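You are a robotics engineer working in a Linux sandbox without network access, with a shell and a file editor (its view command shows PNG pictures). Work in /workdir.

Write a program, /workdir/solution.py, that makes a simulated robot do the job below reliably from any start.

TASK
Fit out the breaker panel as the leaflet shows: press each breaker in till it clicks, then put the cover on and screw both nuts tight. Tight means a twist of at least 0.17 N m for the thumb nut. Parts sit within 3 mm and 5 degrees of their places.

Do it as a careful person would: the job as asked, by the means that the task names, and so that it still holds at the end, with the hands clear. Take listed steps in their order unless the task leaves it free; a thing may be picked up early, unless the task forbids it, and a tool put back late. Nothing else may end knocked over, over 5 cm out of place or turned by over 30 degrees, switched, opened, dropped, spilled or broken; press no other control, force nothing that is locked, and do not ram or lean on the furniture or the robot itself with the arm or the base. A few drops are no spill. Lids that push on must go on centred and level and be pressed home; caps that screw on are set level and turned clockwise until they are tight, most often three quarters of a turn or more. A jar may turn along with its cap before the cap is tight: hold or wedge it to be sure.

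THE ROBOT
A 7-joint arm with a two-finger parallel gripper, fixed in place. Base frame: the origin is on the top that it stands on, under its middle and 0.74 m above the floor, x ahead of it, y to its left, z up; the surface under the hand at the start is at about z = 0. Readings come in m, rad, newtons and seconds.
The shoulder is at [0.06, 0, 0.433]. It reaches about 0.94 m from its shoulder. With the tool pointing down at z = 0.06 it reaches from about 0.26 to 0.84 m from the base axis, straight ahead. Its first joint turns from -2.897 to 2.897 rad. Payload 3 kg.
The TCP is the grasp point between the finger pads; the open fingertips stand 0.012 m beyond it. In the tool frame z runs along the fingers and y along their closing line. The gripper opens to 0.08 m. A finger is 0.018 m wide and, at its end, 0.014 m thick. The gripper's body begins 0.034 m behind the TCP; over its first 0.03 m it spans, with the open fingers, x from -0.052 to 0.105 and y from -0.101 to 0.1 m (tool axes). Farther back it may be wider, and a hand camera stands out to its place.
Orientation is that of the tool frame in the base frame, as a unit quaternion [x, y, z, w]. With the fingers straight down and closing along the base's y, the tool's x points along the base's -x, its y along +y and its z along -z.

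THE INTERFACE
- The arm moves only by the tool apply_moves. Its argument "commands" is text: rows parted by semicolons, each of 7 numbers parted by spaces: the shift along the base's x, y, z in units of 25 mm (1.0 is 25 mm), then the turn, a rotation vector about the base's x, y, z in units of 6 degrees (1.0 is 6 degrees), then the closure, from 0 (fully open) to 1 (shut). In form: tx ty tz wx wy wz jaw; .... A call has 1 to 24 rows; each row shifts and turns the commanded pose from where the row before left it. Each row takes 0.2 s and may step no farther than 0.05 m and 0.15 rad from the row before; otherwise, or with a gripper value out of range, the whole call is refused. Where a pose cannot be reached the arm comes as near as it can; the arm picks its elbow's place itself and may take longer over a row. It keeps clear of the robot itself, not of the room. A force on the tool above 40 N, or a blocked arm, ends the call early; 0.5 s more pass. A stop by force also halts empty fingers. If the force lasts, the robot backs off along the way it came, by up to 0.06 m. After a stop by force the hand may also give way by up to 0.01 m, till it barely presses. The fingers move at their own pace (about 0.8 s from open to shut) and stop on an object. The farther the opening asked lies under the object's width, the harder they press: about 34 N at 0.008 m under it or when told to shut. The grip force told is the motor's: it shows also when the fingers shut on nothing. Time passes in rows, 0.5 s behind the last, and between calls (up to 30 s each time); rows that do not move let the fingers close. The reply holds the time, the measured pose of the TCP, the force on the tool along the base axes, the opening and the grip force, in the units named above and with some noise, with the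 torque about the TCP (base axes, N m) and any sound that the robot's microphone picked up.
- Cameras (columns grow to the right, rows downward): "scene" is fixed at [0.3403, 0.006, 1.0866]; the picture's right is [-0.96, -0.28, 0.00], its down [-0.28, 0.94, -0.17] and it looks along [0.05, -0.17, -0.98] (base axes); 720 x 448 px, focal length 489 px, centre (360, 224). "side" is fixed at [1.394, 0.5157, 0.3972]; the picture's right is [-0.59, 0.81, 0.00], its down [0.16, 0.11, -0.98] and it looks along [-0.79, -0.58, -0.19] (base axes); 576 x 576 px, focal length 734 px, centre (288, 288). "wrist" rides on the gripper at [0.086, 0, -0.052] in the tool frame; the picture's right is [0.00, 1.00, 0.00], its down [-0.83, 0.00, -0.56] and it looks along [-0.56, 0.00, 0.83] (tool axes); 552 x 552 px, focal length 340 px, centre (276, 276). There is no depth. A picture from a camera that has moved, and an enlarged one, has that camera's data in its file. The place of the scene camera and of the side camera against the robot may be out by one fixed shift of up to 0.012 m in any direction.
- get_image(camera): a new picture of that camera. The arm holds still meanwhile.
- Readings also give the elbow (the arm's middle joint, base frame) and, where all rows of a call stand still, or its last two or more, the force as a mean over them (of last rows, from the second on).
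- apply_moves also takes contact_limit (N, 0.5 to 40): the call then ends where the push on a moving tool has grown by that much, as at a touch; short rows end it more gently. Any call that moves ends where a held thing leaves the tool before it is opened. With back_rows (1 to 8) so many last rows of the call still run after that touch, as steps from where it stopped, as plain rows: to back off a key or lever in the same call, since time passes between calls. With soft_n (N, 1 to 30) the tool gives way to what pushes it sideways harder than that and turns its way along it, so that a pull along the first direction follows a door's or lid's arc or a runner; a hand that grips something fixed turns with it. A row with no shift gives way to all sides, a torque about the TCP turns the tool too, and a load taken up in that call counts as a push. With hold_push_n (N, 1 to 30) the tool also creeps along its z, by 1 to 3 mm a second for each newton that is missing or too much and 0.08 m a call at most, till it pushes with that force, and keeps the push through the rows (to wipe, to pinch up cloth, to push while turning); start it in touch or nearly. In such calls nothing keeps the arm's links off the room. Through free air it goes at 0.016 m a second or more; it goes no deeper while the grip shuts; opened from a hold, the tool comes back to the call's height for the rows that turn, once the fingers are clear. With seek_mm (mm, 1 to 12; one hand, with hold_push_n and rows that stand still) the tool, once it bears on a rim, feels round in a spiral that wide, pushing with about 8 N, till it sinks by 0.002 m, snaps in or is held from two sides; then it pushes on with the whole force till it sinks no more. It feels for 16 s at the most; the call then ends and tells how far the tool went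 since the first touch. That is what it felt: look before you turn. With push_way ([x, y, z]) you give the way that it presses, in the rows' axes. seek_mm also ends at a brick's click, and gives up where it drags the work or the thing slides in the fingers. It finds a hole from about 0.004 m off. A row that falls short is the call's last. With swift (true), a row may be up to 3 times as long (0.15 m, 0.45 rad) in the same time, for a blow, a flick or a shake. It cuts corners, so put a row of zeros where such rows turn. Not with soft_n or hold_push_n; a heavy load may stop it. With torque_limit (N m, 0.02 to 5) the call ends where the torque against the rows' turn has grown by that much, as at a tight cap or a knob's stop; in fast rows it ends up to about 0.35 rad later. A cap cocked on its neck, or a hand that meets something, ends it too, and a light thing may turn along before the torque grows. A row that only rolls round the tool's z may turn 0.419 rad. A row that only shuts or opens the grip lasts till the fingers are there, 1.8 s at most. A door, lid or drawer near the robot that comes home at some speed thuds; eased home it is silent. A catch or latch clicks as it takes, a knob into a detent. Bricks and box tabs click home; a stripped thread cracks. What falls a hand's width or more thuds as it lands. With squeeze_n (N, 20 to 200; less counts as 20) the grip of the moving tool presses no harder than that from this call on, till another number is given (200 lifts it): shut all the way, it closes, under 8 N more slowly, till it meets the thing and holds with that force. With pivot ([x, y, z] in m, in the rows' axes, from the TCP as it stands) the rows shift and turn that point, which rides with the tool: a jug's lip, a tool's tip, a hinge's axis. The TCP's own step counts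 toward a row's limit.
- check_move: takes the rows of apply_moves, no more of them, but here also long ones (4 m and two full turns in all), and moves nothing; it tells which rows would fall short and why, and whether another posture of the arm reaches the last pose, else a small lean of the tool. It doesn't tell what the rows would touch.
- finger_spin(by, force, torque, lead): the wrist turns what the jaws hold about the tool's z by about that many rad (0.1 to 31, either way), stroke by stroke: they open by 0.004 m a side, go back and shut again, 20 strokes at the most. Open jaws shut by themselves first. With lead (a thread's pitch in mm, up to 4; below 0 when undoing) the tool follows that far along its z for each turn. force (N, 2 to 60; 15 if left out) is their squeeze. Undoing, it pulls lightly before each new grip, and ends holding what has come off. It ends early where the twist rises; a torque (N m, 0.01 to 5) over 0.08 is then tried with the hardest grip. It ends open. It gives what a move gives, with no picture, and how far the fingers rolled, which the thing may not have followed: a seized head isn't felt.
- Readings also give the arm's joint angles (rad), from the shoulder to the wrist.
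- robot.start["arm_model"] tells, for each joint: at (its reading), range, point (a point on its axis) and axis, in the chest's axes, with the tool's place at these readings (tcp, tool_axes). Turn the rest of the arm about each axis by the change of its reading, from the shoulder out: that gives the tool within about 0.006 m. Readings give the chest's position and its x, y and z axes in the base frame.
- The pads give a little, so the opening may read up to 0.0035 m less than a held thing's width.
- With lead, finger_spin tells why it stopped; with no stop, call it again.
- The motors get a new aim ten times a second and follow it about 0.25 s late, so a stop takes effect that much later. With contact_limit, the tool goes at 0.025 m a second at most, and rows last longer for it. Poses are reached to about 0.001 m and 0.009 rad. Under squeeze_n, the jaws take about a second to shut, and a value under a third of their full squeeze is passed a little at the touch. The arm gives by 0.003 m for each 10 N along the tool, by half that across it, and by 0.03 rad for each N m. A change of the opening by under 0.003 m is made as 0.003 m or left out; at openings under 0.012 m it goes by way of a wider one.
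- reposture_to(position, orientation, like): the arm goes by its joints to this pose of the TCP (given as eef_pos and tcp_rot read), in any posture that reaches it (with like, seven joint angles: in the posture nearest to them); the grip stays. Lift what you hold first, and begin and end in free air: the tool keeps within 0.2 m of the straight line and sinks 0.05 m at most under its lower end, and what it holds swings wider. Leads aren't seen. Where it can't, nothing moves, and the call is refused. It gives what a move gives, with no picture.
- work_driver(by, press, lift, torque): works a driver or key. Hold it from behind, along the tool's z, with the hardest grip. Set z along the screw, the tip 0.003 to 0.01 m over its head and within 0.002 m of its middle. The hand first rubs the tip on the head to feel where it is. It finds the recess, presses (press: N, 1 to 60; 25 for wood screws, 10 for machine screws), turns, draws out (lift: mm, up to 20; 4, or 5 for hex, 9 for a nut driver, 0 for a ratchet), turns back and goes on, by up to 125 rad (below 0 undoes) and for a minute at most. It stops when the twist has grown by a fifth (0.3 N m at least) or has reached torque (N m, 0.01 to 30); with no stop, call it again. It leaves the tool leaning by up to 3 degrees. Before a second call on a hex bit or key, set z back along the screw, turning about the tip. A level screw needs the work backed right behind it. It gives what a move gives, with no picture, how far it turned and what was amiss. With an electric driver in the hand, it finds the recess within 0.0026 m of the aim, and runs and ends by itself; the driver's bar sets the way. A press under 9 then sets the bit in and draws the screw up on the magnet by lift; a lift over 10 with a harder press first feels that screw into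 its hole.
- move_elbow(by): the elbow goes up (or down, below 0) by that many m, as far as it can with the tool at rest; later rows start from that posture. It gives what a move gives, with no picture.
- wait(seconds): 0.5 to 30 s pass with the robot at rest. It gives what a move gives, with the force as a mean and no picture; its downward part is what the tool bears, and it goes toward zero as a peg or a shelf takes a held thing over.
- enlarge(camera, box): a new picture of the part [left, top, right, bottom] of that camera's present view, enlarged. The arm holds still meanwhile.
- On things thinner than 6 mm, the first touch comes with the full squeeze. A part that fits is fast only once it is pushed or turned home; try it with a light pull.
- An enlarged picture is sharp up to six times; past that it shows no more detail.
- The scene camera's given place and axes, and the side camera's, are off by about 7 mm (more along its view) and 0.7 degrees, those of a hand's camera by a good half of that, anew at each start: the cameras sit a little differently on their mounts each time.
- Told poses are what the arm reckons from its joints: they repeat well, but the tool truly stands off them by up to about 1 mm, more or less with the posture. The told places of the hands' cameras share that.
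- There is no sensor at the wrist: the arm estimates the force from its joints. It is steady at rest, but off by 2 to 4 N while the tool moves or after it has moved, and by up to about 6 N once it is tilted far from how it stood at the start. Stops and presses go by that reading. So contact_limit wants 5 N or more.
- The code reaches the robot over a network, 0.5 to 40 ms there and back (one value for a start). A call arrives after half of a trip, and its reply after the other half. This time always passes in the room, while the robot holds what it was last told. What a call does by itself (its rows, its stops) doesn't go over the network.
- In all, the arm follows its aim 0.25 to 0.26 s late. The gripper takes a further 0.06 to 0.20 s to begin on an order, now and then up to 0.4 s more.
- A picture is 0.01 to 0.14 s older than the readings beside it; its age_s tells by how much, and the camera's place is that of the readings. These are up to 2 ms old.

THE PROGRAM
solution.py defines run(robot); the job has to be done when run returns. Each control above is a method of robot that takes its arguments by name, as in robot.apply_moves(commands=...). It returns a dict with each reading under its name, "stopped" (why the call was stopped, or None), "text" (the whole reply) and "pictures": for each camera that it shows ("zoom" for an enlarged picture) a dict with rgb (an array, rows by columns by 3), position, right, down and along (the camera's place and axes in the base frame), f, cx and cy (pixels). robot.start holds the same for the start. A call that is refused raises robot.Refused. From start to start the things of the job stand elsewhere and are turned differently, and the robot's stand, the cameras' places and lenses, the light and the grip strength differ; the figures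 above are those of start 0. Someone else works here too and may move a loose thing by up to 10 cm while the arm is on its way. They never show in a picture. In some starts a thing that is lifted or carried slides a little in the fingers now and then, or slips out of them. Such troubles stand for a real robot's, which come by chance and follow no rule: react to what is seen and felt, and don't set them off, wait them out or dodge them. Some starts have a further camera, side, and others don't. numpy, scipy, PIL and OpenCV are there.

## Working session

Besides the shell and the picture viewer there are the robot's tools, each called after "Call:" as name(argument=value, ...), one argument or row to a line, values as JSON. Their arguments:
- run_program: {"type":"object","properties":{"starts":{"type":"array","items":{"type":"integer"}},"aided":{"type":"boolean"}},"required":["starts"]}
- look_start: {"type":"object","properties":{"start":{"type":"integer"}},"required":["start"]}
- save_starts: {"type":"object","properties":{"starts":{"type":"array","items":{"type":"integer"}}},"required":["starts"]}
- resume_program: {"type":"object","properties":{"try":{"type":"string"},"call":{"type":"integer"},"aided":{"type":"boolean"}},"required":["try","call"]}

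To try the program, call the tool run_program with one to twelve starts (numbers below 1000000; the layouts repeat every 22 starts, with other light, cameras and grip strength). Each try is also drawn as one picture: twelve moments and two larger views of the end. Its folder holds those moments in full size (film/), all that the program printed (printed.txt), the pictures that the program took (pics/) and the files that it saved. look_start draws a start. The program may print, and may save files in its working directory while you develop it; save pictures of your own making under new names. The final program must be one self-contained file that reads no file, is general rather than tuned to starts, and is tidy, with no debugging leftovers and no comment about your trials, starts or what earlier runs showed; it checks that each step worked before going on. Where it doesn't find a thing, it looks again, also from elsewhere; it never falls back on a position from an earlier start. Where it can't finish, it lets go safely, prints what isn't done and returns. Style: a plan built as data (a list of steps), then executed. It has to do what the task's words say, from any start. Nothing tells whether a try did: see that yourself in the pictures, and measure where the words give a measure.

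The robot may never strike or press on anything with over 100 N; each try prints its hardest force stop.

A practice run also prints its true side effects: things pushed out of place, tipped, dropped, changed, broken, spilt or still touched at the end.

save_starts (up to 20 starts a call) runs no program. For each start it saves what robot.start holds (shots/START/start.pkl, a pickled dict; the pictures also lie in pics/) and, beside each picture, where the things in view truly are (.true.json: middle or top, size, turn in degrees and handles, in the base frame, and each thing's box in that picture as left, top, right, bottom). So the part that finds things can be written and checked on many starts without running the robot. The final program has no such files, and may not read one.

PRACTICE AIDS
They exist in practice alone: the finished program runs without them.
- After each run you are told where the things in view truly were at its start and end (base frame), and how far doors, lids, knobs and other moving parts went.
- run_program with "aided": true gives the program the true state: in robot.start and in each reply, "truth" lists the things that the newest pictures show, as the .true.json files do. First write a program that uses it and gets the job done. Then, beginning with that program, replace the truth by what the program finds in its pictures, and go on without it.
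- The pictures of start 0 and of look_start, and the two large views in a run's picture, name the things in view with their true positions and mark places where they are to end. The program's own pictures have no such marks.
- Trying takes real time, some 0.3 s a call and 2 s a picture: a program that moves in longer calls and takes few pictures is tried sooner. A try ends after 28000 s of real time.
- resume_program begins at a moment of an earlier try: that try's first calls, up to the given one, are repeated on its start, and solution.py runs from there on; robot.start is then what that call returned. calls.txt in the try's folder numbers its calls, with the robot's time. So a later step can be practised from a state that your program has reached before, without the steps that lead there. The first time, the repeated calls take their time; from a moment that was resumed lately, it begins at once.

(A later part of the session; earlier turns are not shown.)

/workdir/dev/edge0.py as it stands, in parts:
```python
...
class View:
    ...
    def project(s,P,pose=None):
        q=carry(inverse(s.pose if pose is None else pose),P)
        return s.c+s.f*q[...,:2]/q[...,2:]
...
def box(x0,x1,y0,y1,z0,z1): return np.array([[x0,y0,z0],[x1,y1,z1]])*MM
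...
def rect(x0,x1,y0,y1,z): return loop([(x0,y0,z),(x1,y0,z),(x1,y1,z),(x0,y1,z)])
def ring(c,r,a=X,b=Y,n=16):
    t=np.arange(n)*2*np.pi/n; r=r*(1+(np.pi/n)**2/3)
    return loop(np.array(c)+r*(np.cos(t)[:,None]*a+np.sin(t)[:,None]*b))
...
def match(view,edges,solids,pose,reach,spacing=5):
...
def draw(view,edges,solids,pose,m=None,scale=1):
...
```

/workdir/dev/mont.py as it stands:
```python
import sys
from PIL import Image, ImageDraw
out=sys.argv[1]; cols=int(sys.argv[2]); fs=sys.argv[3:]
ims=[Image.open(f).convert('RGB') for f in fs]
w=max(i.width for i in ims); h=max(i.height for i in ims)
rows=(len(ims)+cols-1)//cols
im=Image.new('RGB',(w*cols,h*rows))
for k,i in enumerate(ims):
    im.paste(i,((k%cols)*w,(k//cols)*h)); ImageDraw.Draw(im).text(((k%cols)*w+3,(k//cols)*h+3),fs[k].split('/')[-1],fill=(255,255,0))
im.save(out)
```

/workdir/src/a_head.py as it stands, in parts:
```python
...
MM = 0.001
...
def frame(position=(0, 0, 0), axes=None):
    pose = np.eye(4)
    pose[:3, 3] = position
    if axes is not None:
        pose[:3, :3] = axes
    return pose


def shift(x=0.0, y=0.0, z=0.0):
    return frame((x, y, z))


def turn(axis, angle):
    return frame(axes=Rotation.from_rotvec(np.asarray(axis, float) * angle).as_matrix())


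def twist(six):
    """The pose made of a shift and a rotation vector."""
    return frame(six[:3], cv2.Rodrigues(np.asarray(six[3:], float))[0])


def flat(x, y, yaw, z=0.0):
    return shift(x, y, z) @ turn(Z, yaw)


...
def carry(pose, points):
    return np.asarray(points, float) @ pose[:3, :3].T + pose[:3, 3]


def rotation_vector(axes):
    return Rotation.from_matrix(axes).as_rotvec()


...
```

Call:
run_program(
  starts=[0],
  aided=true,
)

```text
start 0: the program ran to its end; ended at 92 s after 101 calls; force stops 1, the hardest at 41 N; side effects: none; picture: runs/007_start0/film.png
truly, at the start (base frame, m): panel cover middle [0.116, -0.302, 0.03], turned 111.0 degrees; red double breaker middle [0.435, -0.098, 0.025], turned 114.0 degrees; green breaker middle [0.465, -0.404, 0.037], turned -79.0 degrees; blue breaker middle [0.68, -0.471, 0.012], turned 77.0 degrees; green breaker middle [0.687, -0.188, 0.012], turned 42.0 degrees; yellow double breaker middle [0.567, -0.052, 0.025], turned 170.0 degrees; blue breaker middle [0.32, -0.094, 0.012], turned -50.0 degrees; thumb nut middle [0.583, -0.321, 0.007], turned 131.0 degrees; thumb nut middle [0.593, -0.146, 0.007], turned 66.0 degrees; cover rest middle [0.116, -0.302, 0.009], turned -159.0 degrees; blue knob middle [-0.065, -0.365, 0.019], turned 0.0 degrees; blue cartridge middle [-0.065, -0.275, 0.027], turned -110.0 degrees; panel leaflet middle [0.382, -0.565, 0.133], turned 179.0 degrees; red knob middle [-0.15, -0.365, 0.019], turned 0.0 degrees; red cartridge middle [-0.14, -0.275, 0.027], turned -160.0 degrees; bonnet nut middle [-0.065, -0.19, 0.006], turned 0.0 degrees
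truly, at the end (base frame, m): panel cover middle [0.116, -0.302, 0.03], turned 111.0 degrees; red double breaker middle [0.435, -0.098, 0.025], turned 114.0 degrees; green breaker middle [0.465, -0.404, 0.037], turned -79.0 degrees; blue breaker middle [0.68, -0.471, 0.012], turned 77.0 degrees; green breaker middle [0.687, -0.188, 0.012], turned 42.0 degrees; yellow double breaker middle [0.567, -0.052, 0.025], turned 170.0 degrees; blue breaker middle [0.497, 0.11, 0.012], turned 113.0 degrees; thumb nut middle [0.583, -0.321, 0.007], turned 131.0 degrees; thumb nut middle [0.593, -0.146, 0.007], turned 66.0 degrees
tion: [0.0001, -0.0, 0.4329]
chest axes: [[1.0, 0.0, 0.0], [0.0, 1.0, 0.0], [0.0, 0.0, 1.0]]
hardest press of base, trunk or arm so far: 34 N
stops so far: 2, the hardest at 41 N
stopped in row 6: the force on the tool passed its limit at 41 N (the readings are from after the stop); the commanded pose is now the measured one
STOP time: 77.7
eef_pos: [0.238, -0.1856, 0.0328]
tcp_rot: [0.783, 0.623, -0.004, 0.003]
ft_force: [-1.1, 0.4, 0.5]
moment: [-0.1, 0.01, -0.02]
finger_gap: 0.0
gripper_force: 0.1
joint angles: [-2.183, -1.328, 2.29, 2.77, 2.18, 1.089, -0.073]
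elbow: [0.2951, 0.226, 0.456]
joints allow a turn about the tool's z of: [2.443, -1.047]
chest position: [0.0001, -0.0, 0.4329]
chest axes: [[1.0, 0.0, 0.0], [0.0, 1.0, 0.0], [0.0, 0.0, 1.0]]
hardest press of base, trunk or arm so far: 34 N
stops so far: 2, the hardest at 41 N
stopped in row 4: the force on the tool changed by as much as was asked; the commanded pose now lies on the row's line, as far along as the tool got
time: 77.7
eef_pos: [0.238, -0.1856, 0.0328]
tcp_rot: [0.783, 0.623, -0.004, 0.003]
ft_force: [-1.1, 0.4, 0.5]
moment: [-0.1, 0.01, -0.02]
finger_gap: 0.0
gripper_force: 0.1
joint angles: [-2.183, -1.328, 2.29, 2.77, 2.18, 1.089, -0.073]
elbow: [0.2951, 0.226, 0.456]
joints allow a turn about the tool's z of: [2.443, -1.047]
chest position: [0.0001, -0.0, 0.4329]
chest axes: [[1.0, 0.0, 0.0], [0.0, 1.0, 0.0], [0.0, 0.0, 1.0]]
hardest press of base, trunk or arm so far: 34 N
stops so far: 2, the hardest at 41 N
stopped in row 4: the force on the tool changed by as much as was asked; the commanded pose now lies on the row's line, as far along as the tool got
time: 79.2
eef_pos: [0.238, -0.1857, 0.0328]
tcp_rot: [0.783, 0.623, -0.004, 0.003]
ft_force: [-0.9, 0.4, 0.6]
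mean force: [-1.05, 0.59, 0.53]
moment: [-0.09, 0.02, -0.03]
finger_gap: 0.0
gripper_force: 0.1
joint angles: [-2.183, -1.328, 2.29, 2.77, 2.18, 1.089, -0.073]
elbow: [0.2951, 0.226, 0.456]
chest position: [0.0001, -0.0, 0.4329]
chest axes: [[1.0, 0.0, 0.0], [0.0, 1.0, 0.0], [0.0, 0.0, 1.0]]
hardest press of base, trunk or arm so far: 34 N
stops so far: 2, the hardest at 41 N
0.012 [0.4517, 0.0982, 0.0183] [-5.7, -4.0, 19.0]
0.011 [0.4518, 0.0983, 0.0183] [-6.3, -3.6, 21.4]
0.01 [0.452, 0.0984, 0.0182] [-6.1, -3.2, 22.4]
0.009 [0.4522, 0.0985, 0.0182] [-7.1, -3.2, 24.9]
0.008 [0.4524, 0.0986, 0.0183] [-8.1, -2.8, 28.0]
0.007 [0.4524, 0.0986, 0.0182] [-6.6, -2.1, 30.1]
0.006 [0.4526, 0.0987, 0.0182] [-6.9, -2.1, 32.9]
```

```bash
cd /workdir; grep -v "^chest\|^moment\|^finger\|^gripper" runs/007_start0/printed.txt | head -30; cat runs/007_start0/calls.txt | sed -n 80,92p; python3 - <<'EOF'
import pickle,glob
for f in sorted(glob.glob('runs/007_start0/*_w.pkl')):
    d=pickle.load(open(f,'rb')); print(f[-8:],d['eef'],d['q'])
EOF
```

```text
STOP time: 62.9
eef_pos: [0.1157, -0.4372, 0.2465]
tcp_rot: [0.624, 0.611, 0.345, -0.343]
ft_force: [-1.1, -0.8, -1.0]
joint angles: [-1.904, 0.646, 0.473, 1.791, -0.091, 1.778, 0.258]
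elbow: [0.014, -0.247, 0.641]
joints allow a turn about the tool's z of: [2.094, -4.712]
the wrist leant on something, up to 143 N
hardest press of base, trunk or arm so far: 34 N
stops so far: 1
stopped in row 11: the arm was blocked (hand on something outside); the commanded pose is now the measured one
STOP time: 76.4
eef_pos: [0.2357, -0.1887, 0.033]
tcp_rot: [0.782, 0.623, -0.003, 0.005]
ft_force: [-1.6, 0.3, 1.4]
joint angles: [-2.19, -1.337, 2.29, 2.77, 2.187, 1.096, -0.087]
elbow: [0.2959, 0.224, 0.4529]
joints allow a turn about the tool's z of: [2.443, -1.047]
hardest press of base, trunk or arm so far: 34 N
stops so far: 2, the hardest at 41 N
stopped in row 6: the force on the tool passed its limit at 41 N (the readings are from after the stop); the commanded pose is now the measured one
STOP time: 77.7
eef_pos: [0.238, -0.1856, 0.0328]
tcp_rot: [0.783, 0.623, -0.004, 0.003]
ft_force: [-1.1, 0.4, 0.5]
joint angles: [-2.183, -1.328, 2.29, 2.77, 2.18, 1.089, -0.073]
elbow: [0.2951, 0.226, 0.456]
joints allow a turn about the tool's z of: [2.443, -1.047]
hardest press of base, trunk or arm so far: 34 N
stops so far: 2, the hardest at 41 N
80 69.1 s get_image
81 69.1 s enlarge
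82 71.8 s apply_moves
83 73.2 s apply_moves
84 73.2 s get_image
85 73.2 s get_image
86 73.2 s enlarge
87 74.7 s apply_moves
88 76.4 s apply_moves
89 77.7 s apply_moves
90 79.2 s wait
91 79.2 s get_image
92 79.3 s enlarge
c0_w.pkl [0.1154, -0.3429, 0.3085] [-1.787, -0.051, 0.339, 2.436, 0.084, 1.351, 0.077]
c1_w.pkl [0.1957, -0.2695, 0.2464] [-1.744, -0.354, 0.712, 2.897, 0.414, 0.742, 0.937]
c2_w.pkl [0.1158, -0.4371, 0.2462] [-1.904, 0.646, 0.471, 1.791, -0.091, 1.778, 0.258]
c3_w.pkl [0.1925, -0.3553, 0.2442] [-1.723, -0.005, 0.447, 2.592, 0.248, 0.857, 1.48]
c4_w.pkl [0.1987, -0.2355, 0.1846] [-2.065, -0.283, 1.367, 3.03, 1.018, 0.311, 0.389]
d0_w.pkl [0.396, -0.3013, 0.1654] [-1.485, 0.396, 0.674, 2.47, -0.583, 0.499, 0.22]
d1_w.pkl [0.3098, -0.3113, 0.1634] [-1.403, 0.253, 0.45, 2.606, -0.089, 0.48, 1.489]
d2_w.pkl [0.299, -0.3414, 0.1505] [-1.567, 0.51, 0.469, 2.262, 0.117, 0.986, 1.372]
d3_w.pkl [0.4066, -0.204, 0.185] [-1.246, 0.173, 0.599, 2.733, -0.609, 0.209, 0.815]
d4_w.pkl [0.299, -0.3193, 0.1847] [-1.433, 0.143, 0.417, 2.744, -0.545, 0.213, 1.08]
p0_w.pkl [0.3912, -0.2958, 0.2785] [-1.122, 0.234, 0.538, 2.203, -0.447, 1.299, -0.323]
p1_w.pkl [0.2882, -0.2955, 0.2432] [-1.265, -0.117, 0.386, 2.763, -0.087, 0.562, -0.813]
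p2_w.pkl [0.3491, -0.2341, 0.243] [-1.258, -0.134, 0.59, 2.763, 0.3, 0.576, 0.634]
p3_w.pkl [0.4111, -0.3014, 0.2434] [-0.963, 0.087, 0.232, 2.532, 0.237, 0.515, 2.077]
p4_w.pkl [0.3492, -0.4163, 0.2504] [-1.299, 0.656, 0.215, 1.67, 0.276, 1.688, 0.407]
p5_w.pkl [0.2939, -0.2304, 0.2355] [-1.124, -0.25, 0.415, 2.955, 0.251, 0.414, -0.075]
p6_w.pkl [0.4496, -0.2379, 0.2184] [-1.031, 0.52, 0.597, 2.025, -0.445, 1.405, 1.037]
```

View /workdir/runs/007_start0/film.png

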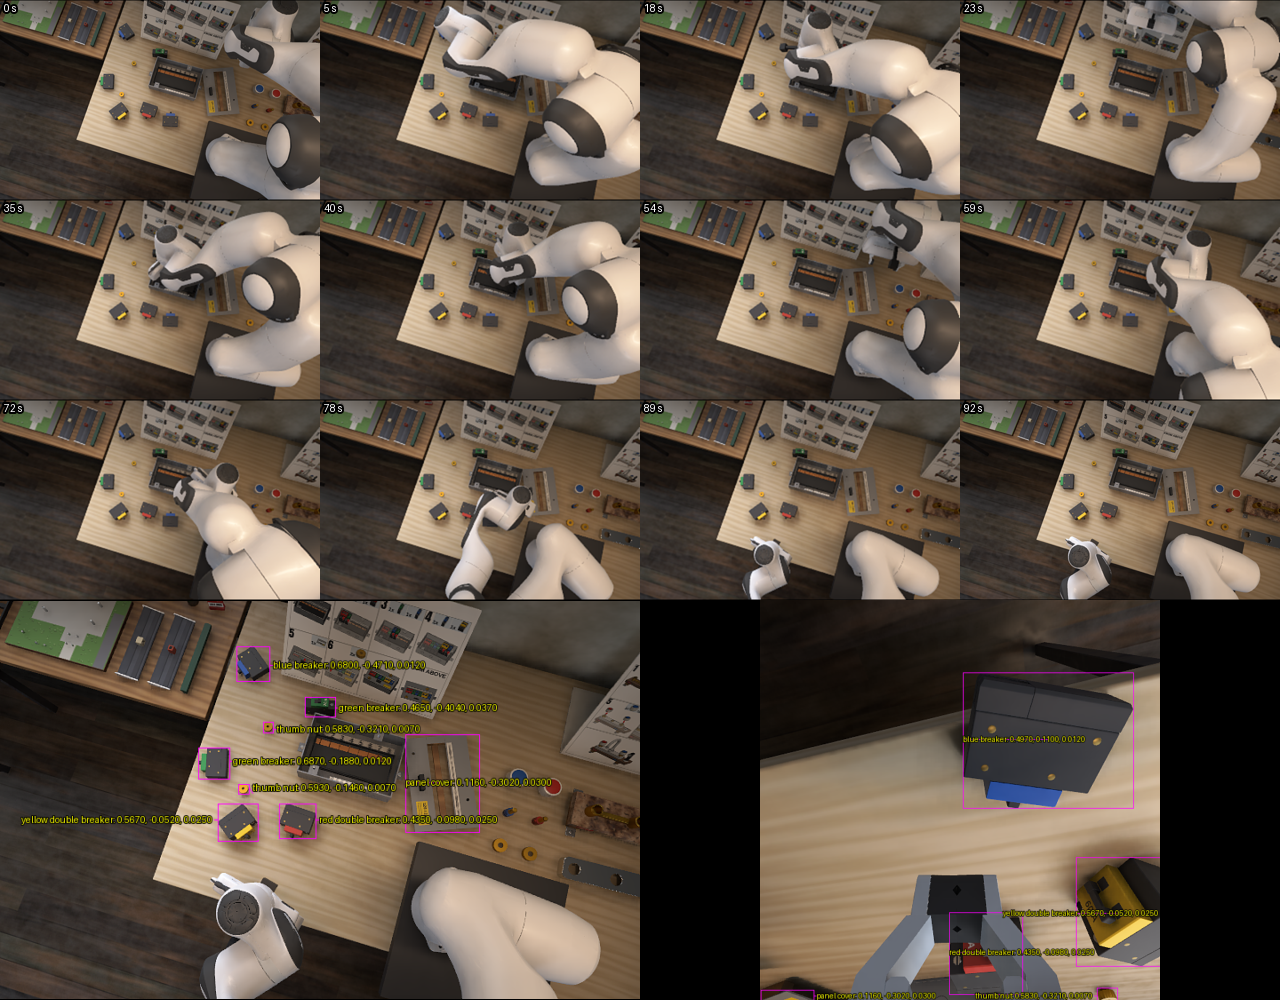

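```bash
cd /workdir; cat > dev/fitgeo.py <<'EOF'
from edge0 import *
from scipy.optimize import least_squares
def load(f): return View(pickle.load(open(f+'.pkl','rb')))
def run(views,model,G,fixed,pose0,tag,mount0=np.zeros(6),fitmount=True,reaches=(4,3,2,2,1.5),percam=0.0004,per=None,dof=(0,1,5)):
    keys=[k for k in G if k not in fixed]; g0=np.array([G[k] for k in keys],float); nv=len(views)
    x=np.r_[g0*MM,np.zeros(6),mount0,np.zeros(6*nv)]; n=len(keys)
    mask=np.zeros(6); mask[list(dof)]=1
    def unpack(x):
        g=dict(G); g.update(zip(keys,x[:n]/MM)); return g,pose0@twist(x[n:n+6]*mask),twist(x[n+6:n+12] if fitmount else mount0),x[n+12:].reshape(-1,6)
    for reach in reaches:
        g,pose,mount,e=unpack(x); E,S=model(g); M=[]
        for v,d in zip(views,e):
            v.pose=v.told@mount@twist(d); M.append(match(v,E,S,pose,reach))
        def res(x):
            g,pose,mount,e=unpack(x); E=np.array(model(g)[0]); r=[]
            for v,d,(idx,sh,uv,nr,w) in zip(views,e,M):
                P=E[idx,0]+sh[:,None]*(E[idx,1]-E[idx,0])
                r.append(((v.project(carry(pose,P),v.told@mount@twist(d))-uv)*nr).sum(1)*w)
            return np.concatenate(r)
        def prior(x): return np.r_[(x[:n]-g0*MM)/0.003,x[n:n+6]/0.05,x[n+6:n+9]/0.003,x[n+9:n+12]/0.005,x[n+12:]/percam]*2
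        for it in range(3):
            r=res(x); J=np.array([(res(x+1e-6*u)-r)/1e-6 for u in np.eye(len(x))]).T
            p=prior(x); Jp=np.array([(prior(x+1e-6*u)-p)/1e-6 for u in np.eye(len(x))]).T
            w=1/(1+(r/(0.2*reach))**2)
            x=x-np.linalg.solve(J.T@(J*w[:,None])+Jp.T@Jp,J.T@(w*r)+Jp.T@p)
    g,pose,mount,e=unpack(x)
    print(tag,{k:round(float(v),2) for k,v in g.items()}); print('pose',pose[:3,3]*1000,np.degrees(rotation_vector(pose[:3,:3])),'mount',x[n+6:n+12]*1000,'med res',np.median(np.abs(r[r!=0]))); print('percam rms',np.sqrt((e**2).mean(0))*1000)
    E,S=model(g)
    for i,(v,d) in enumerate(zip(views,e)):
        v.pose=v.told@mount@twist(d); cv2.imwrite(f'/workdir/v/{tag}{i}.png',draw(v,E,S,pose))
    return g,pose,x[n+6:n+12]
def panel(g):
    o=type('o',(),g); E=[];S=[]
    L,W,H,t=o.L,o.W,o.H,o.t
    E+=rect(-L,L,-W,W,H)+rect(-L+t,L-t,-W+t,W-t,H)+rect(-L,L,-W,W,o.z0)
    S+=[box(-L,L,-W,-W+t,0,H),box(-L,L,W-t,W,0,H),box(-L,-L+t,-W,W,0,H),box(L-t,L,-W,W,0,H),box(-L,L,-W,W,-5,o.lz)]
    E+=rect(-o.cx,o.cx,o.cy0,o.cy1,o.cz)
    for i in range(8):
        x=(i-3.5)*o.pitch
        S+=[box(x-1.3,x+1.3,o.sy0-1,o.sy1+1,0,o.sz+0.3)]
        E+=rect(x-o.st,x+o.st,o.sy0,o.sy1,o.sz+0.01)[1::2] if 0 else []
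    S+=[box(-108,108,38.5,43,0,20),box(-108,108,-43,-38.5,0,20),box(-108,-103,-43,43,0,20),box(103,108,-43,43,0,20)]
    E+=rect(o.nx0,o.nx1,o.ny0,o.ny1,o.nz); S+=[box(o.nx0,o.nx1,o.ny0,o.ny1,0,o.nz)]
    E+=rect(-o.lx,o.lx,o.ly0,o.ly1,o.lz)
    for x,y,s in ((o.fx,o.fy,-1),(o.bx,o.by,1)):
        E+=rect(x-o.bw,x+o.bw,s*o.bi,s*(W-t),o.bz)[:2]+rect(x-o.bw,x+o.bw,s*o.bi,s*(W-t),o.bz)[3:]
        S+=[box(x-o.bw,x+o.bw,*sorted([s*o.bi,s*(W-t)]),o.bz-2,o.bz),box(x-2.5,x+2.5,y-2.5,y+2.5,60,o.tz-0.5)]
        E+=ring((x,y,o.tz),o.tr,n=12)
    return E,S
GP=dict(L=121,W=79.5,H=67,t=2.5,z0=0,cx=102,cy0=17.7,cy1=32.4,cz=15.3,pitch=26,st=1,sy0=18,sy1=32,sz=24,nx0=-40.2,nx1=90.6,ny0=-67,ny1=-58.7,nz=17.4,lx=102.8,ly0=46,ly1=62,lz=4.5,fx=-81.5,fy=-62,bx=50,by=62,bw=11,bi=53.3,bz=67,tz=80,tr=2.5)
A6='/workdir/runs/006_start0/'; A7='/workdir/runs/007_start0/'
if __name__=='__main__':
    views=[load(A7+n) for n in 'p0 p1 p2 p3 p4 p5 p6'.split()]+[load(A6+n) for n in 'panel_90_90 panel_90_55 panel_180_55 panel_45_55'.split()]
    run(views,panel,GP,['z0','pitch','st','sy0','sy1','sz'],flat(0.3493,-0.2957,np.pi),'panel',mount0=np.array([0.32,3.24,-0.2,3.56,0.61,4.12])*MM,dof=range(6))
EOF
cd dev; time python3 fitgeo.py; cd ..; python3 dev/mont.py v/m.png 3 v/panel{0,1,2,5,6,9}.png
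```

```text
panel {'L': 119.84, 'W': 78.55, 'H': 66.75, 't': 3.05, 'z0': 0.0, 'cx': 100.9, 'cy0': 17.96, 'cy1': 32.44, 'cz': 13.5, 'pitch': 26.0, 'st': 1.0, 'sy0': 18.0, 'sy1': 32.0, 'sz': 24.0, 'nx0': -40.11, 'nx1': 90.38, 'ny0': -66.37, 'ny1': -57.53, 'nz': 17.19, 'lx': 102.41, 'ly0': 46.05, 'ly1': 62.53, 'lz': 3.67, 'fx': -80.61, 'fy': -61.45, 'bx': 50.33, 'by': 61.47, 'bw': 11.09, 'bi': 52.28, 'bz': 66.77, 'tz': 80.17, 'tr': 2.0}
pose [ 349.56 -295.23    0.91] [   0.25    0.03 -179.98] mount [ 1.25  2.63  2.52  1.81 -1.19  5.55] med res 0.12661602031961097
percam rms [0.11 0.14 0.25 0.05 0.04 0.03]
real	0m4.348s
user	0m5.851s
sys	0m0.188s
```

View /workdir/v/m.png

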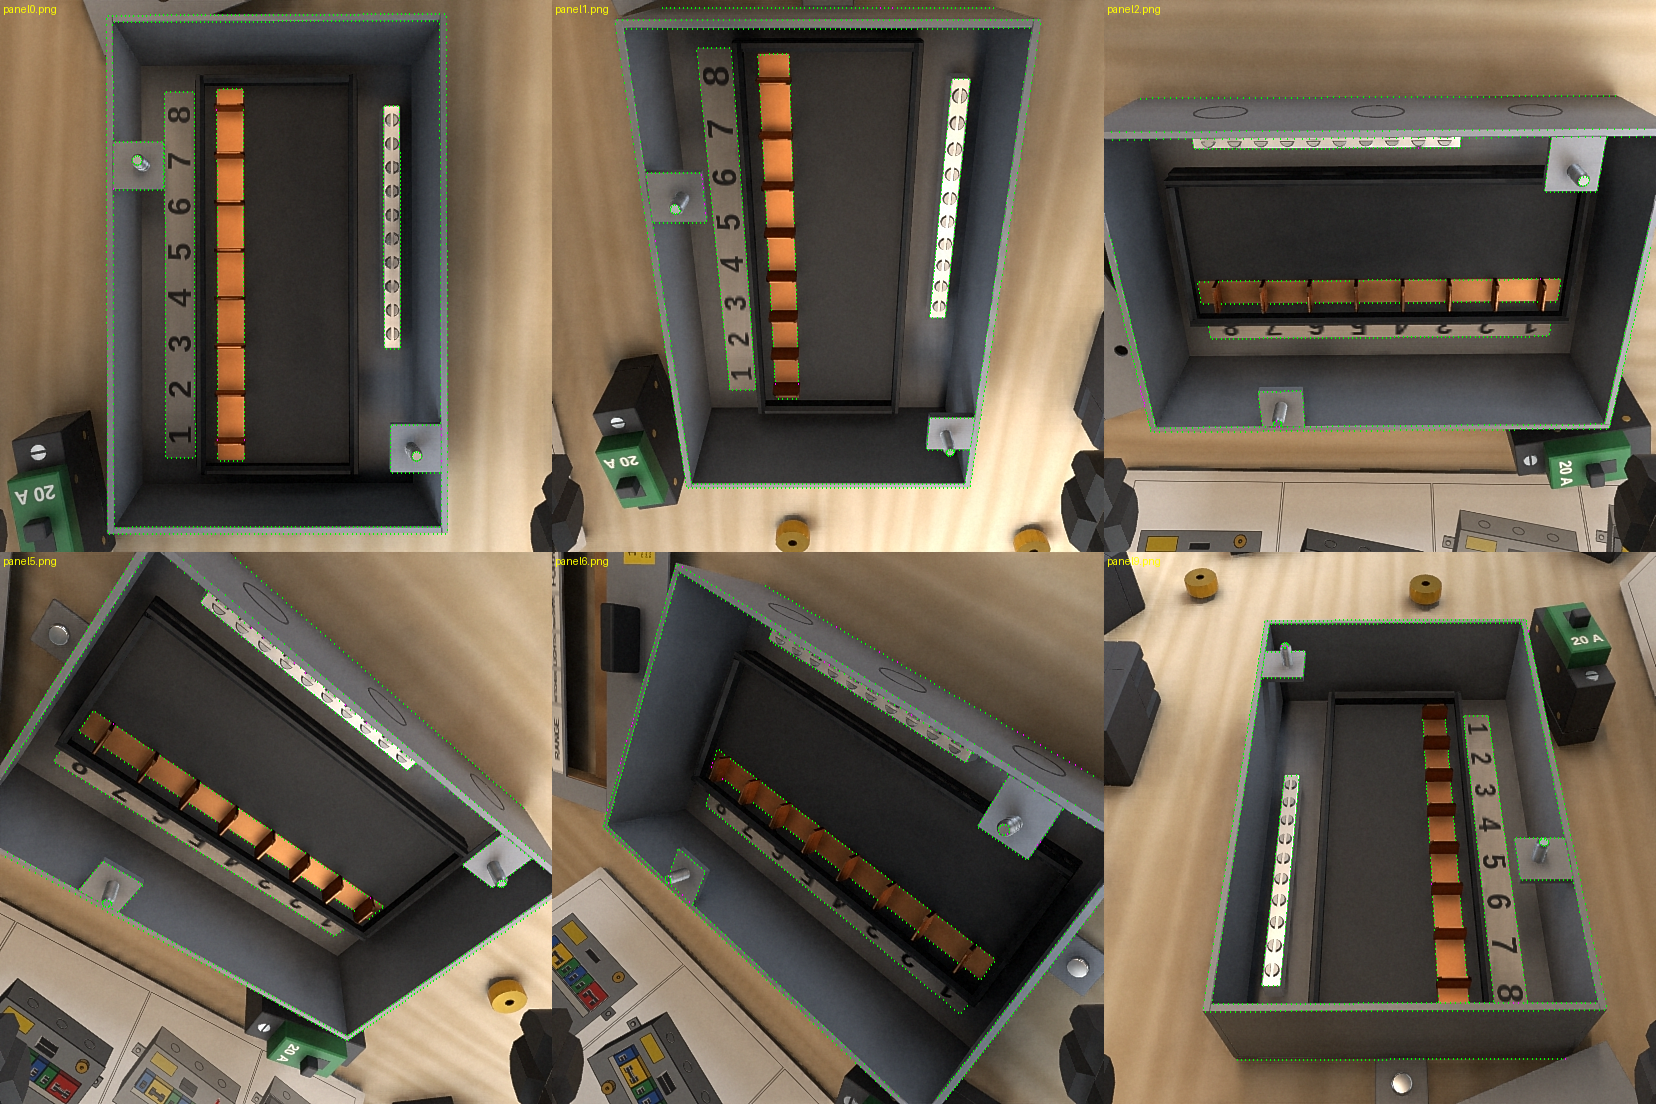

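```bash
cd /workdir; cat > dev/fitgeo2.py <<'EOF'
from fitgeo import *
GP.update(L=119,W=78,H=66.3,t=3,cx=100.3,cy0=17.9,cy1=32.2,cz=13.4,nx0=-40,nx1=90,ny0=-66,ny1=-57.2,nz=17,lx=101.8,ly0=45.8,ly1=62.1,lz=3.6,fx=-80,fy=-61,bx=50,by=61,bw=11,bi=52,bz=66.3,tz=79.7,tr=2,pitch=25.4)
views=[load(A7+n) for n in 'p0 p1 p2 p3 p4 p5 p6 p0_w p1_w p2_w p3_w d3 d4'.split()]+[load(A6+n) for n in 'panel_90_90 panel_90_55 panel_180_55 panel_45_55'.split()]
g,pose,mount=run(views,panel,GP,['L','z0','pitch','st','sy0','sy1','sz'],flat(0.3495,-0.2953,np.pi),'panel',mount0=np.array([1.25,2.63,1.5,1.81,-1.19,5.55])*MM,dof=range(6))
def cover(g):
    o=type('o',(),g); E=[];S=[]
    z=o.z
    E+=rect(-o.L,o.L,-o.W,o.W,z)+rect(-o.wx,o.wx,o.wy0,o.wy1,z)+rect(-o.lx,o.lx,o.ly0,o.ly1,z)+rect(o.yx0,o.yx1,o.yy0,o.yy1,z)
    E+=ring((o.fx,o.fy,z),o.hr)+ring((o.bx,o.by,z),o.hr)
    E+=rect(o.hx0,o.hx1,o.hy0,o.hy1,o.hz)+rect(o.hx0,o.hx1,o.hy0,o.hy1,z)
    for x in (o.hx0,o.hx1):
        for y in (o.hy0,o.hy1): E+=seg((x,y,z),(x,y,o.hz))
    S+=[box(o.hx0,o.hx1,o.hy0,o.hy1,z-2,o.hz)]
    return E,S
GC=dict(z=20,L=121,W=80,wx=103.5,wy0=-23.5,wy1=23,lx=102,ly0=26,ly1=38.5,yx0=45,yx1=105,yy0=-69.5,yy1=-42,fx=-80,fy=-61,bx=50,by=61,hr=3.8,hx0=-20,hx1=20,hy0=-58,hy1=-46,hz=42)
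views=[load(A7+n) for n in 'c0 c1 c3 c4 c0_w c1_w c3_w c4_w'.split()]+[load(A6+n) for n in 'cover_90_90 cover_45_50'.split()]
run(views,cover,GC,[],flat(0.1155,-0.302,110.8*DEG),'cover',mount0=mount,fitmount=False,reaches=(7,5,4,3,2,2,1.5))
np.save('/workdir/dev/mount0.npy',mount)
EOF
cd dev; time python3 fitgeo2.py; cd ..; python3 dev/mont.py v/m.png 3 v/cover{0,1,3}.png runs/007_start0/d{0,1,3}.png
```

```text
panel {'L': 119.0, 'W': 78.01, 'H': 66.26, 't': 3.04, 'z0': 0.0, 'cx': 100.21, 'cy0': 17.83, 'cy1': 32.22, 'cz': 13.38, 'pitch': 25.4, 'st': 1.0, 'sy0': 18.0, 'sy1': 32.0, 'sz': 24.0, 'nx0': -39.82, 'nx1': 89.76, 'ny0': -65.93, 'ny1': -57.12, 'nz': 17.04, 'lx': 101.7, 'ly0': 45.72, 'ly1': 62.1, 'lz': 3.62, 'fx': -80.07, 'fy': -61.04, 'bx': 49.97, 'by': 61.03, 'bw': 10.96, 'bi': 51.92, 'bz': 66.27, 'tz': 79.55, 'tr': 2.01}
pose [ 349.52 -295.18    1.09] [   0.25    0.04 -179.97] mount [ 1.28  2.59  4.82  1.8  -1.23  5.43] med res 0.13024315913181664
percam rms [0.1  0.17 0.21 0.06 0.04 0.03]
cover {'z': 20.38, 'L': 120.71, 'W': 79.84, 'wx': 102.86, 'wy0': -23.75, 'wy1': 23.52, 'lx': 101.06, 'ly0': 26.56, 'ly1': 39.64, 'yx0': 45.01, 'yx1': 105.14, 'yy0': -68.79, 'yy1': -40.71, 'fx': -79.87, 'fy': -60.97, 'bx': 49.91, 'by': 60.89, 'hr': 3.57, 'hx0': -19.54, 'hx1': 19.47, 'hy0': -57.67, 'hy1': -46.15, 'hz': 41.47}
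pose [ 115.46 -301.99    0.  ] [  0.     0.   110.86] mount [0. 0. 0. 0. 0. 0.] med res 0.13891553015634833
percam rms [0.11 0.1  0.05 0.03 0.04 0.02]
real	0m8.896s
user	0m12.494s
sys	0m0.244s
```

View /workdir/v/m.png

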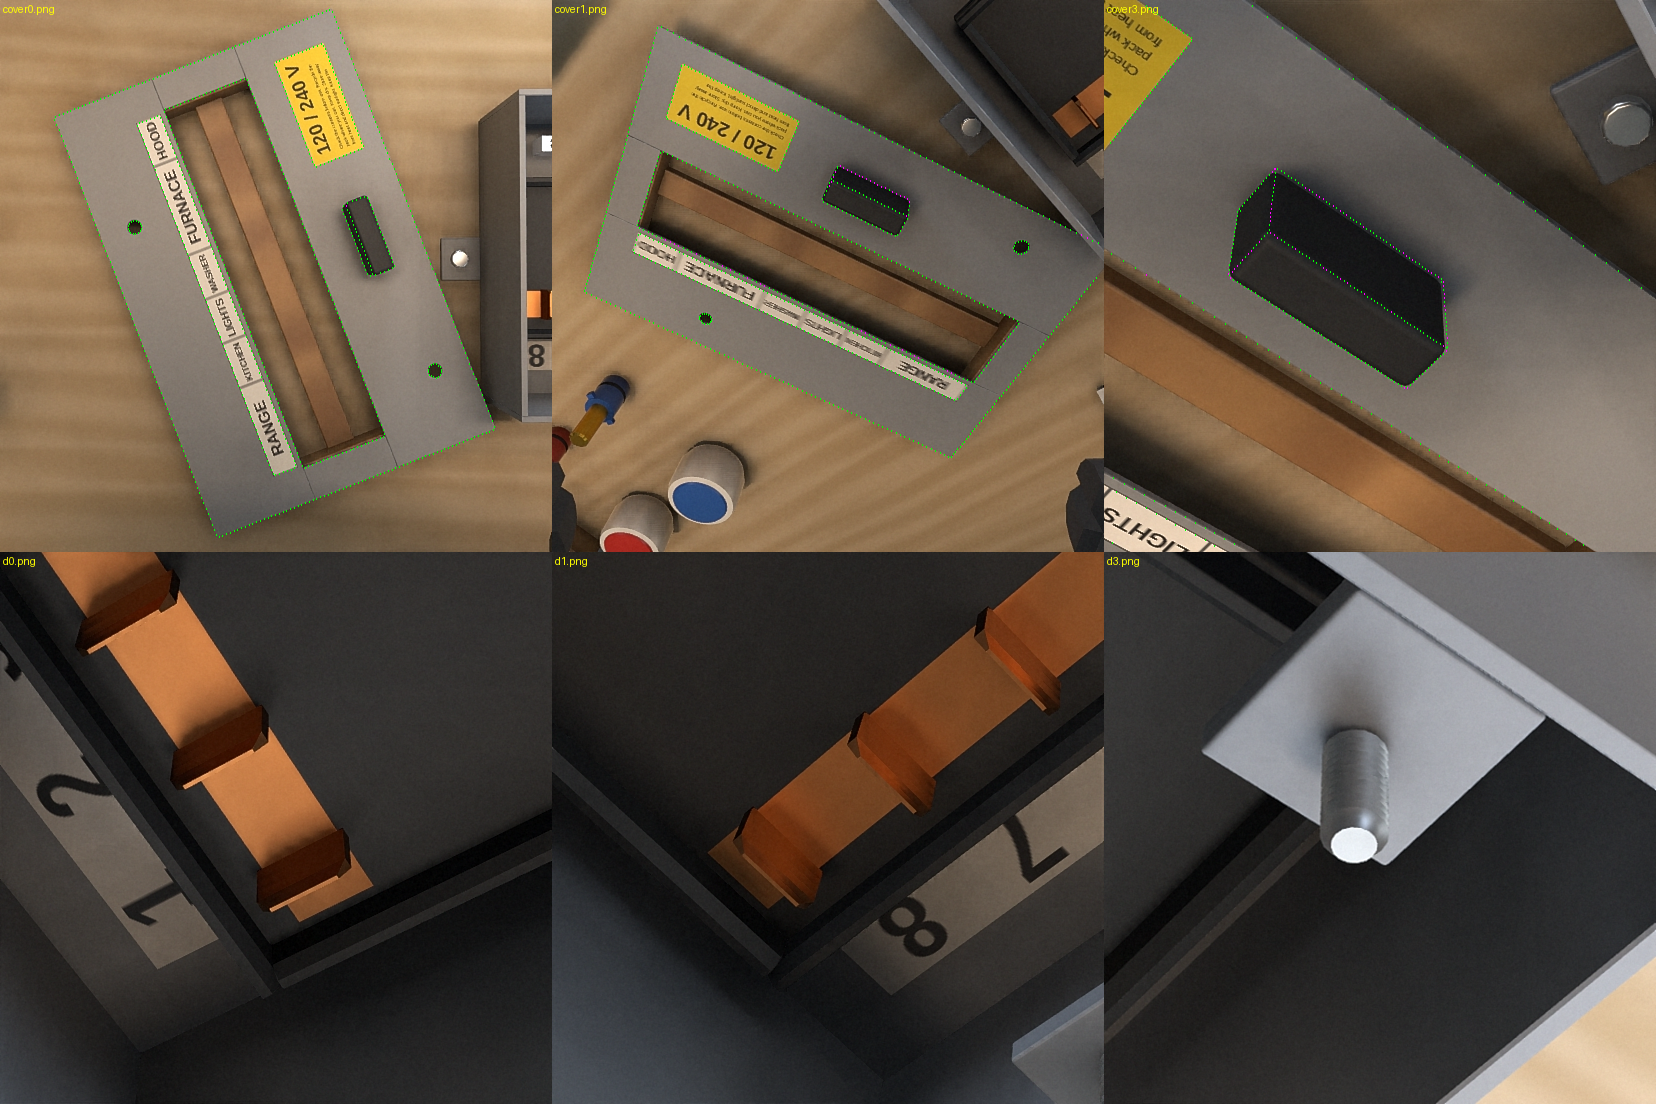

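```bash
cd /workdir; cat > dev/fitgeo3.py <<'EOF'
from fitgeo import *
mount=np.load('/workdir/dev/mount0.npy')
pose=frame([0.34952,-0.29518,0.00109],Rotation.from_rotvec(np.radians([0.25,0.04,-179.97])).as_matrix())
def stabs(g):
    o=type('o',(),g); E=[];S=[]
    for i in range(8):
        x=(i-3.5)*o.pitch+o.x0
        for s in (-1,1): E+=seg((x+s*o.st,19,13.4),(x+s*o.st,31,13.4))+seg((x+s*o.st,20,o.sz),(x+s*o.st,30,o.sz))
        S+=[box(x-o.st-.2,x+o.st+.2,17,33,10,o.sz+.2)]
    E+=rect(-100.2,100.2,17.83,32.22,13.38)
    return E,S
views=[load(A7+n) for n in 'p0 p1 p2 p3 p4 d0 d1'.split()]
run(views,stabs,dict(pitch=25.4,x0=0,st=1,sz=22),[],pose,'stab',mount0=mount,fitmount=False,reaches=(6,5,3,2,2),dof=())
def breaker(w):
  def m(g):
    o=type('o',(),g); E=[];S=[]
    h=o.h; c=o.c
    def bx(x,y0,y1,z0,z1,bottom=True):
        e=rect(-x,x,y0,y1,z1)+(rect(-x,x,y0,y1,z0) if bottom else [])
        for a in (-x,x):
            for y in (y0,y1): e+=seg((a,y,z0+2),(a,y,z1))
        S.append(box(-x,x,y0,y1,z0,z1)); return e
    E+=bx(h,-o.L,o.L,0,o.H)+bx(c,o.y0,o.y1,o.H,o.H2)
    for s in (-1,1):
        for y,z in ((o.r1y,o.r1z),(o.r2y,o.r2z),(o.r3y,o.r3z),(o.r4y,o.r4z)):
            E+=ring((s*h,y,z),o.rr,Y,Z,12)
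    for x in ([0] if w==1 else [-12.7,12.7]):
        E+=ring((x,o.sy,o.H+o.sh),o.sr,n=12)
    E+=bx(4 if w==1 else 16.7,o.t0,o.t1,o.H2,o.H3,False)
    return E,S
  return m
GB=dict(h=12.4,c=12,L=38,H=52,H2=65,H3=74,y0=-22,y1=22,r1y=28,r1z=22,r2y=28,r2z=44,r3y=-12,r3z=44,r4y=-28,r4z=22,rr=2,sy=-30,sh=0.3,sr=3.5,t0=-3,t1=5)
def lying(x,y,yaw,s,h):
    return flat(x,y,yaw*DEG,h)@turn(Y,s*np.pi/2)@shift(z=-0.037)
import itertools
from PIL import Image
def best(views,m,g,x,y,h):
    E,S=m(g); sc=[]
    for s in (-1,1):
        for yaw in range(0,360,3):
            p=lying(x,y,yaw,s,h); t=0
            for v in views:
                v.pose=v.told@twist(mount); idx,sh,uv,nr,w=match(v,E,S,p,6,10); t+=w.sum()
            sc.append((t,s,yaw))
    print(sorted(sc)[-4:]); t,s,yaw=max(sc); return lying(x,y,yaw,s,h)
views=[load(A6+n) for n in 'blue_0 blue_90 blue_270 blue_top'.split()]
p=best(views,breaker(1),GB,0.32,-0.094,0.0124)
g,_,_=run(views,breaker(1),GB,[],p,'blue',mount0=mount,fitmount=False,reaches=(12,8,6,4,3,2,2),dof=range(6))
views=[load(A6+n) for n in 'red_0 red_90 red_180 red_270 red_top'.split()]
g.update(h=25,c=24.7)
p=best(views,breaker(2),g,0.435,-0.098,0.025)
g,_,_=run(views,breaker(2),g,[],p,'red',mount0=mount,fitmount=False,reaches=(12,8,6,4,3,2,2),dof=range(6))
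EOF
cd dev; time python3 fitgeo3.py; cd ..; python3 dev/mont.py v/m.png 3 v/blue{0,2,3}.png v/red{0,4}.png v/stab5.png
```

```text
stab {'pitch': 25.4, 'x0': 0.03, 'st': 0.89, 'sz': 22.75}
pose [ 349.52 -295.18    1.09] [   0.25    0.04 -179.97] mount [0. 0. 0. 0. 0. 0.] med res 0.1367025050748668
percam rms [0.1  0.15 0.09 0.04 0.02 0.01]
[(np.float32(935.67413), 1, 282), (np.float32(938.14514), 1, 285), (np.float32(1040.7377), -1, 102), (np.float32(1055.3396), -1, 105)]
blue {'h': 11.81, 'c': 11.82, 'L': 37.89, 'H': 51.84, 'H2': 64.59, 'H3': 73.71, 'y0': -21.81, 'y1': 22.06, 'r1y': 28.0, 'r1z': 21.83, 'r2y': 27.08, 'r2z': 43.87, 'r3y': -11.97, 'r3z': 43.92, 'r4y': -28.05, 'r4z': 19.93, 'rr': 2.05, 'sy': -31.32, 'sh': 0.41, 'sr': 2.86, 't0': -2.86, 't1': 5.06}
pose [311.07 -58.78  12.63] [ 78.83 -62.18  79.04] mount [0. 0. 0. 0. 0. 0.] med res 0.3740798155344982
percam rms [0.23 0.15 0.24 0.03 0.07 0.02]
[(np.float32(1210.1986), -1, 264), (np.float32(1337.1294), -1, 270), (np.float32(1365.1548), 1, 87), (np.float32(1507.8304), -1, 267)]
red {'h': 24.61, 'c': 24.66, 'L': 37.82, 'H': 51.52, 'H2': 64.14, 'H3': 73.44, 'y0': -21.93, 'y1': 21.88, 'r1y': 28.01, 'r1z': 21.33, 'r2y': 27.07, 'r2z': 43.39, 'r3y': -12.01, 'r3z': 43.55, 'r4y': -28.05, 'r4z': 19.49, 'rr': 2.07, 'sy': -30.07, 'sh': 0.97, 'sr': 3.69, 't0': -2.88, 't1': 4.94}
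pose [ 432.46 -134.74   25.48] [-71.02 -67.88 -71.11] mount [0. 0. 0. 0. 0. 0.] med res 0.394009789477729
percam rms [0.11 0.18 0.33 0.07 0.02 0.03]
real	0m9.211s
user	0m12.461s
sys	0m0.064s
```

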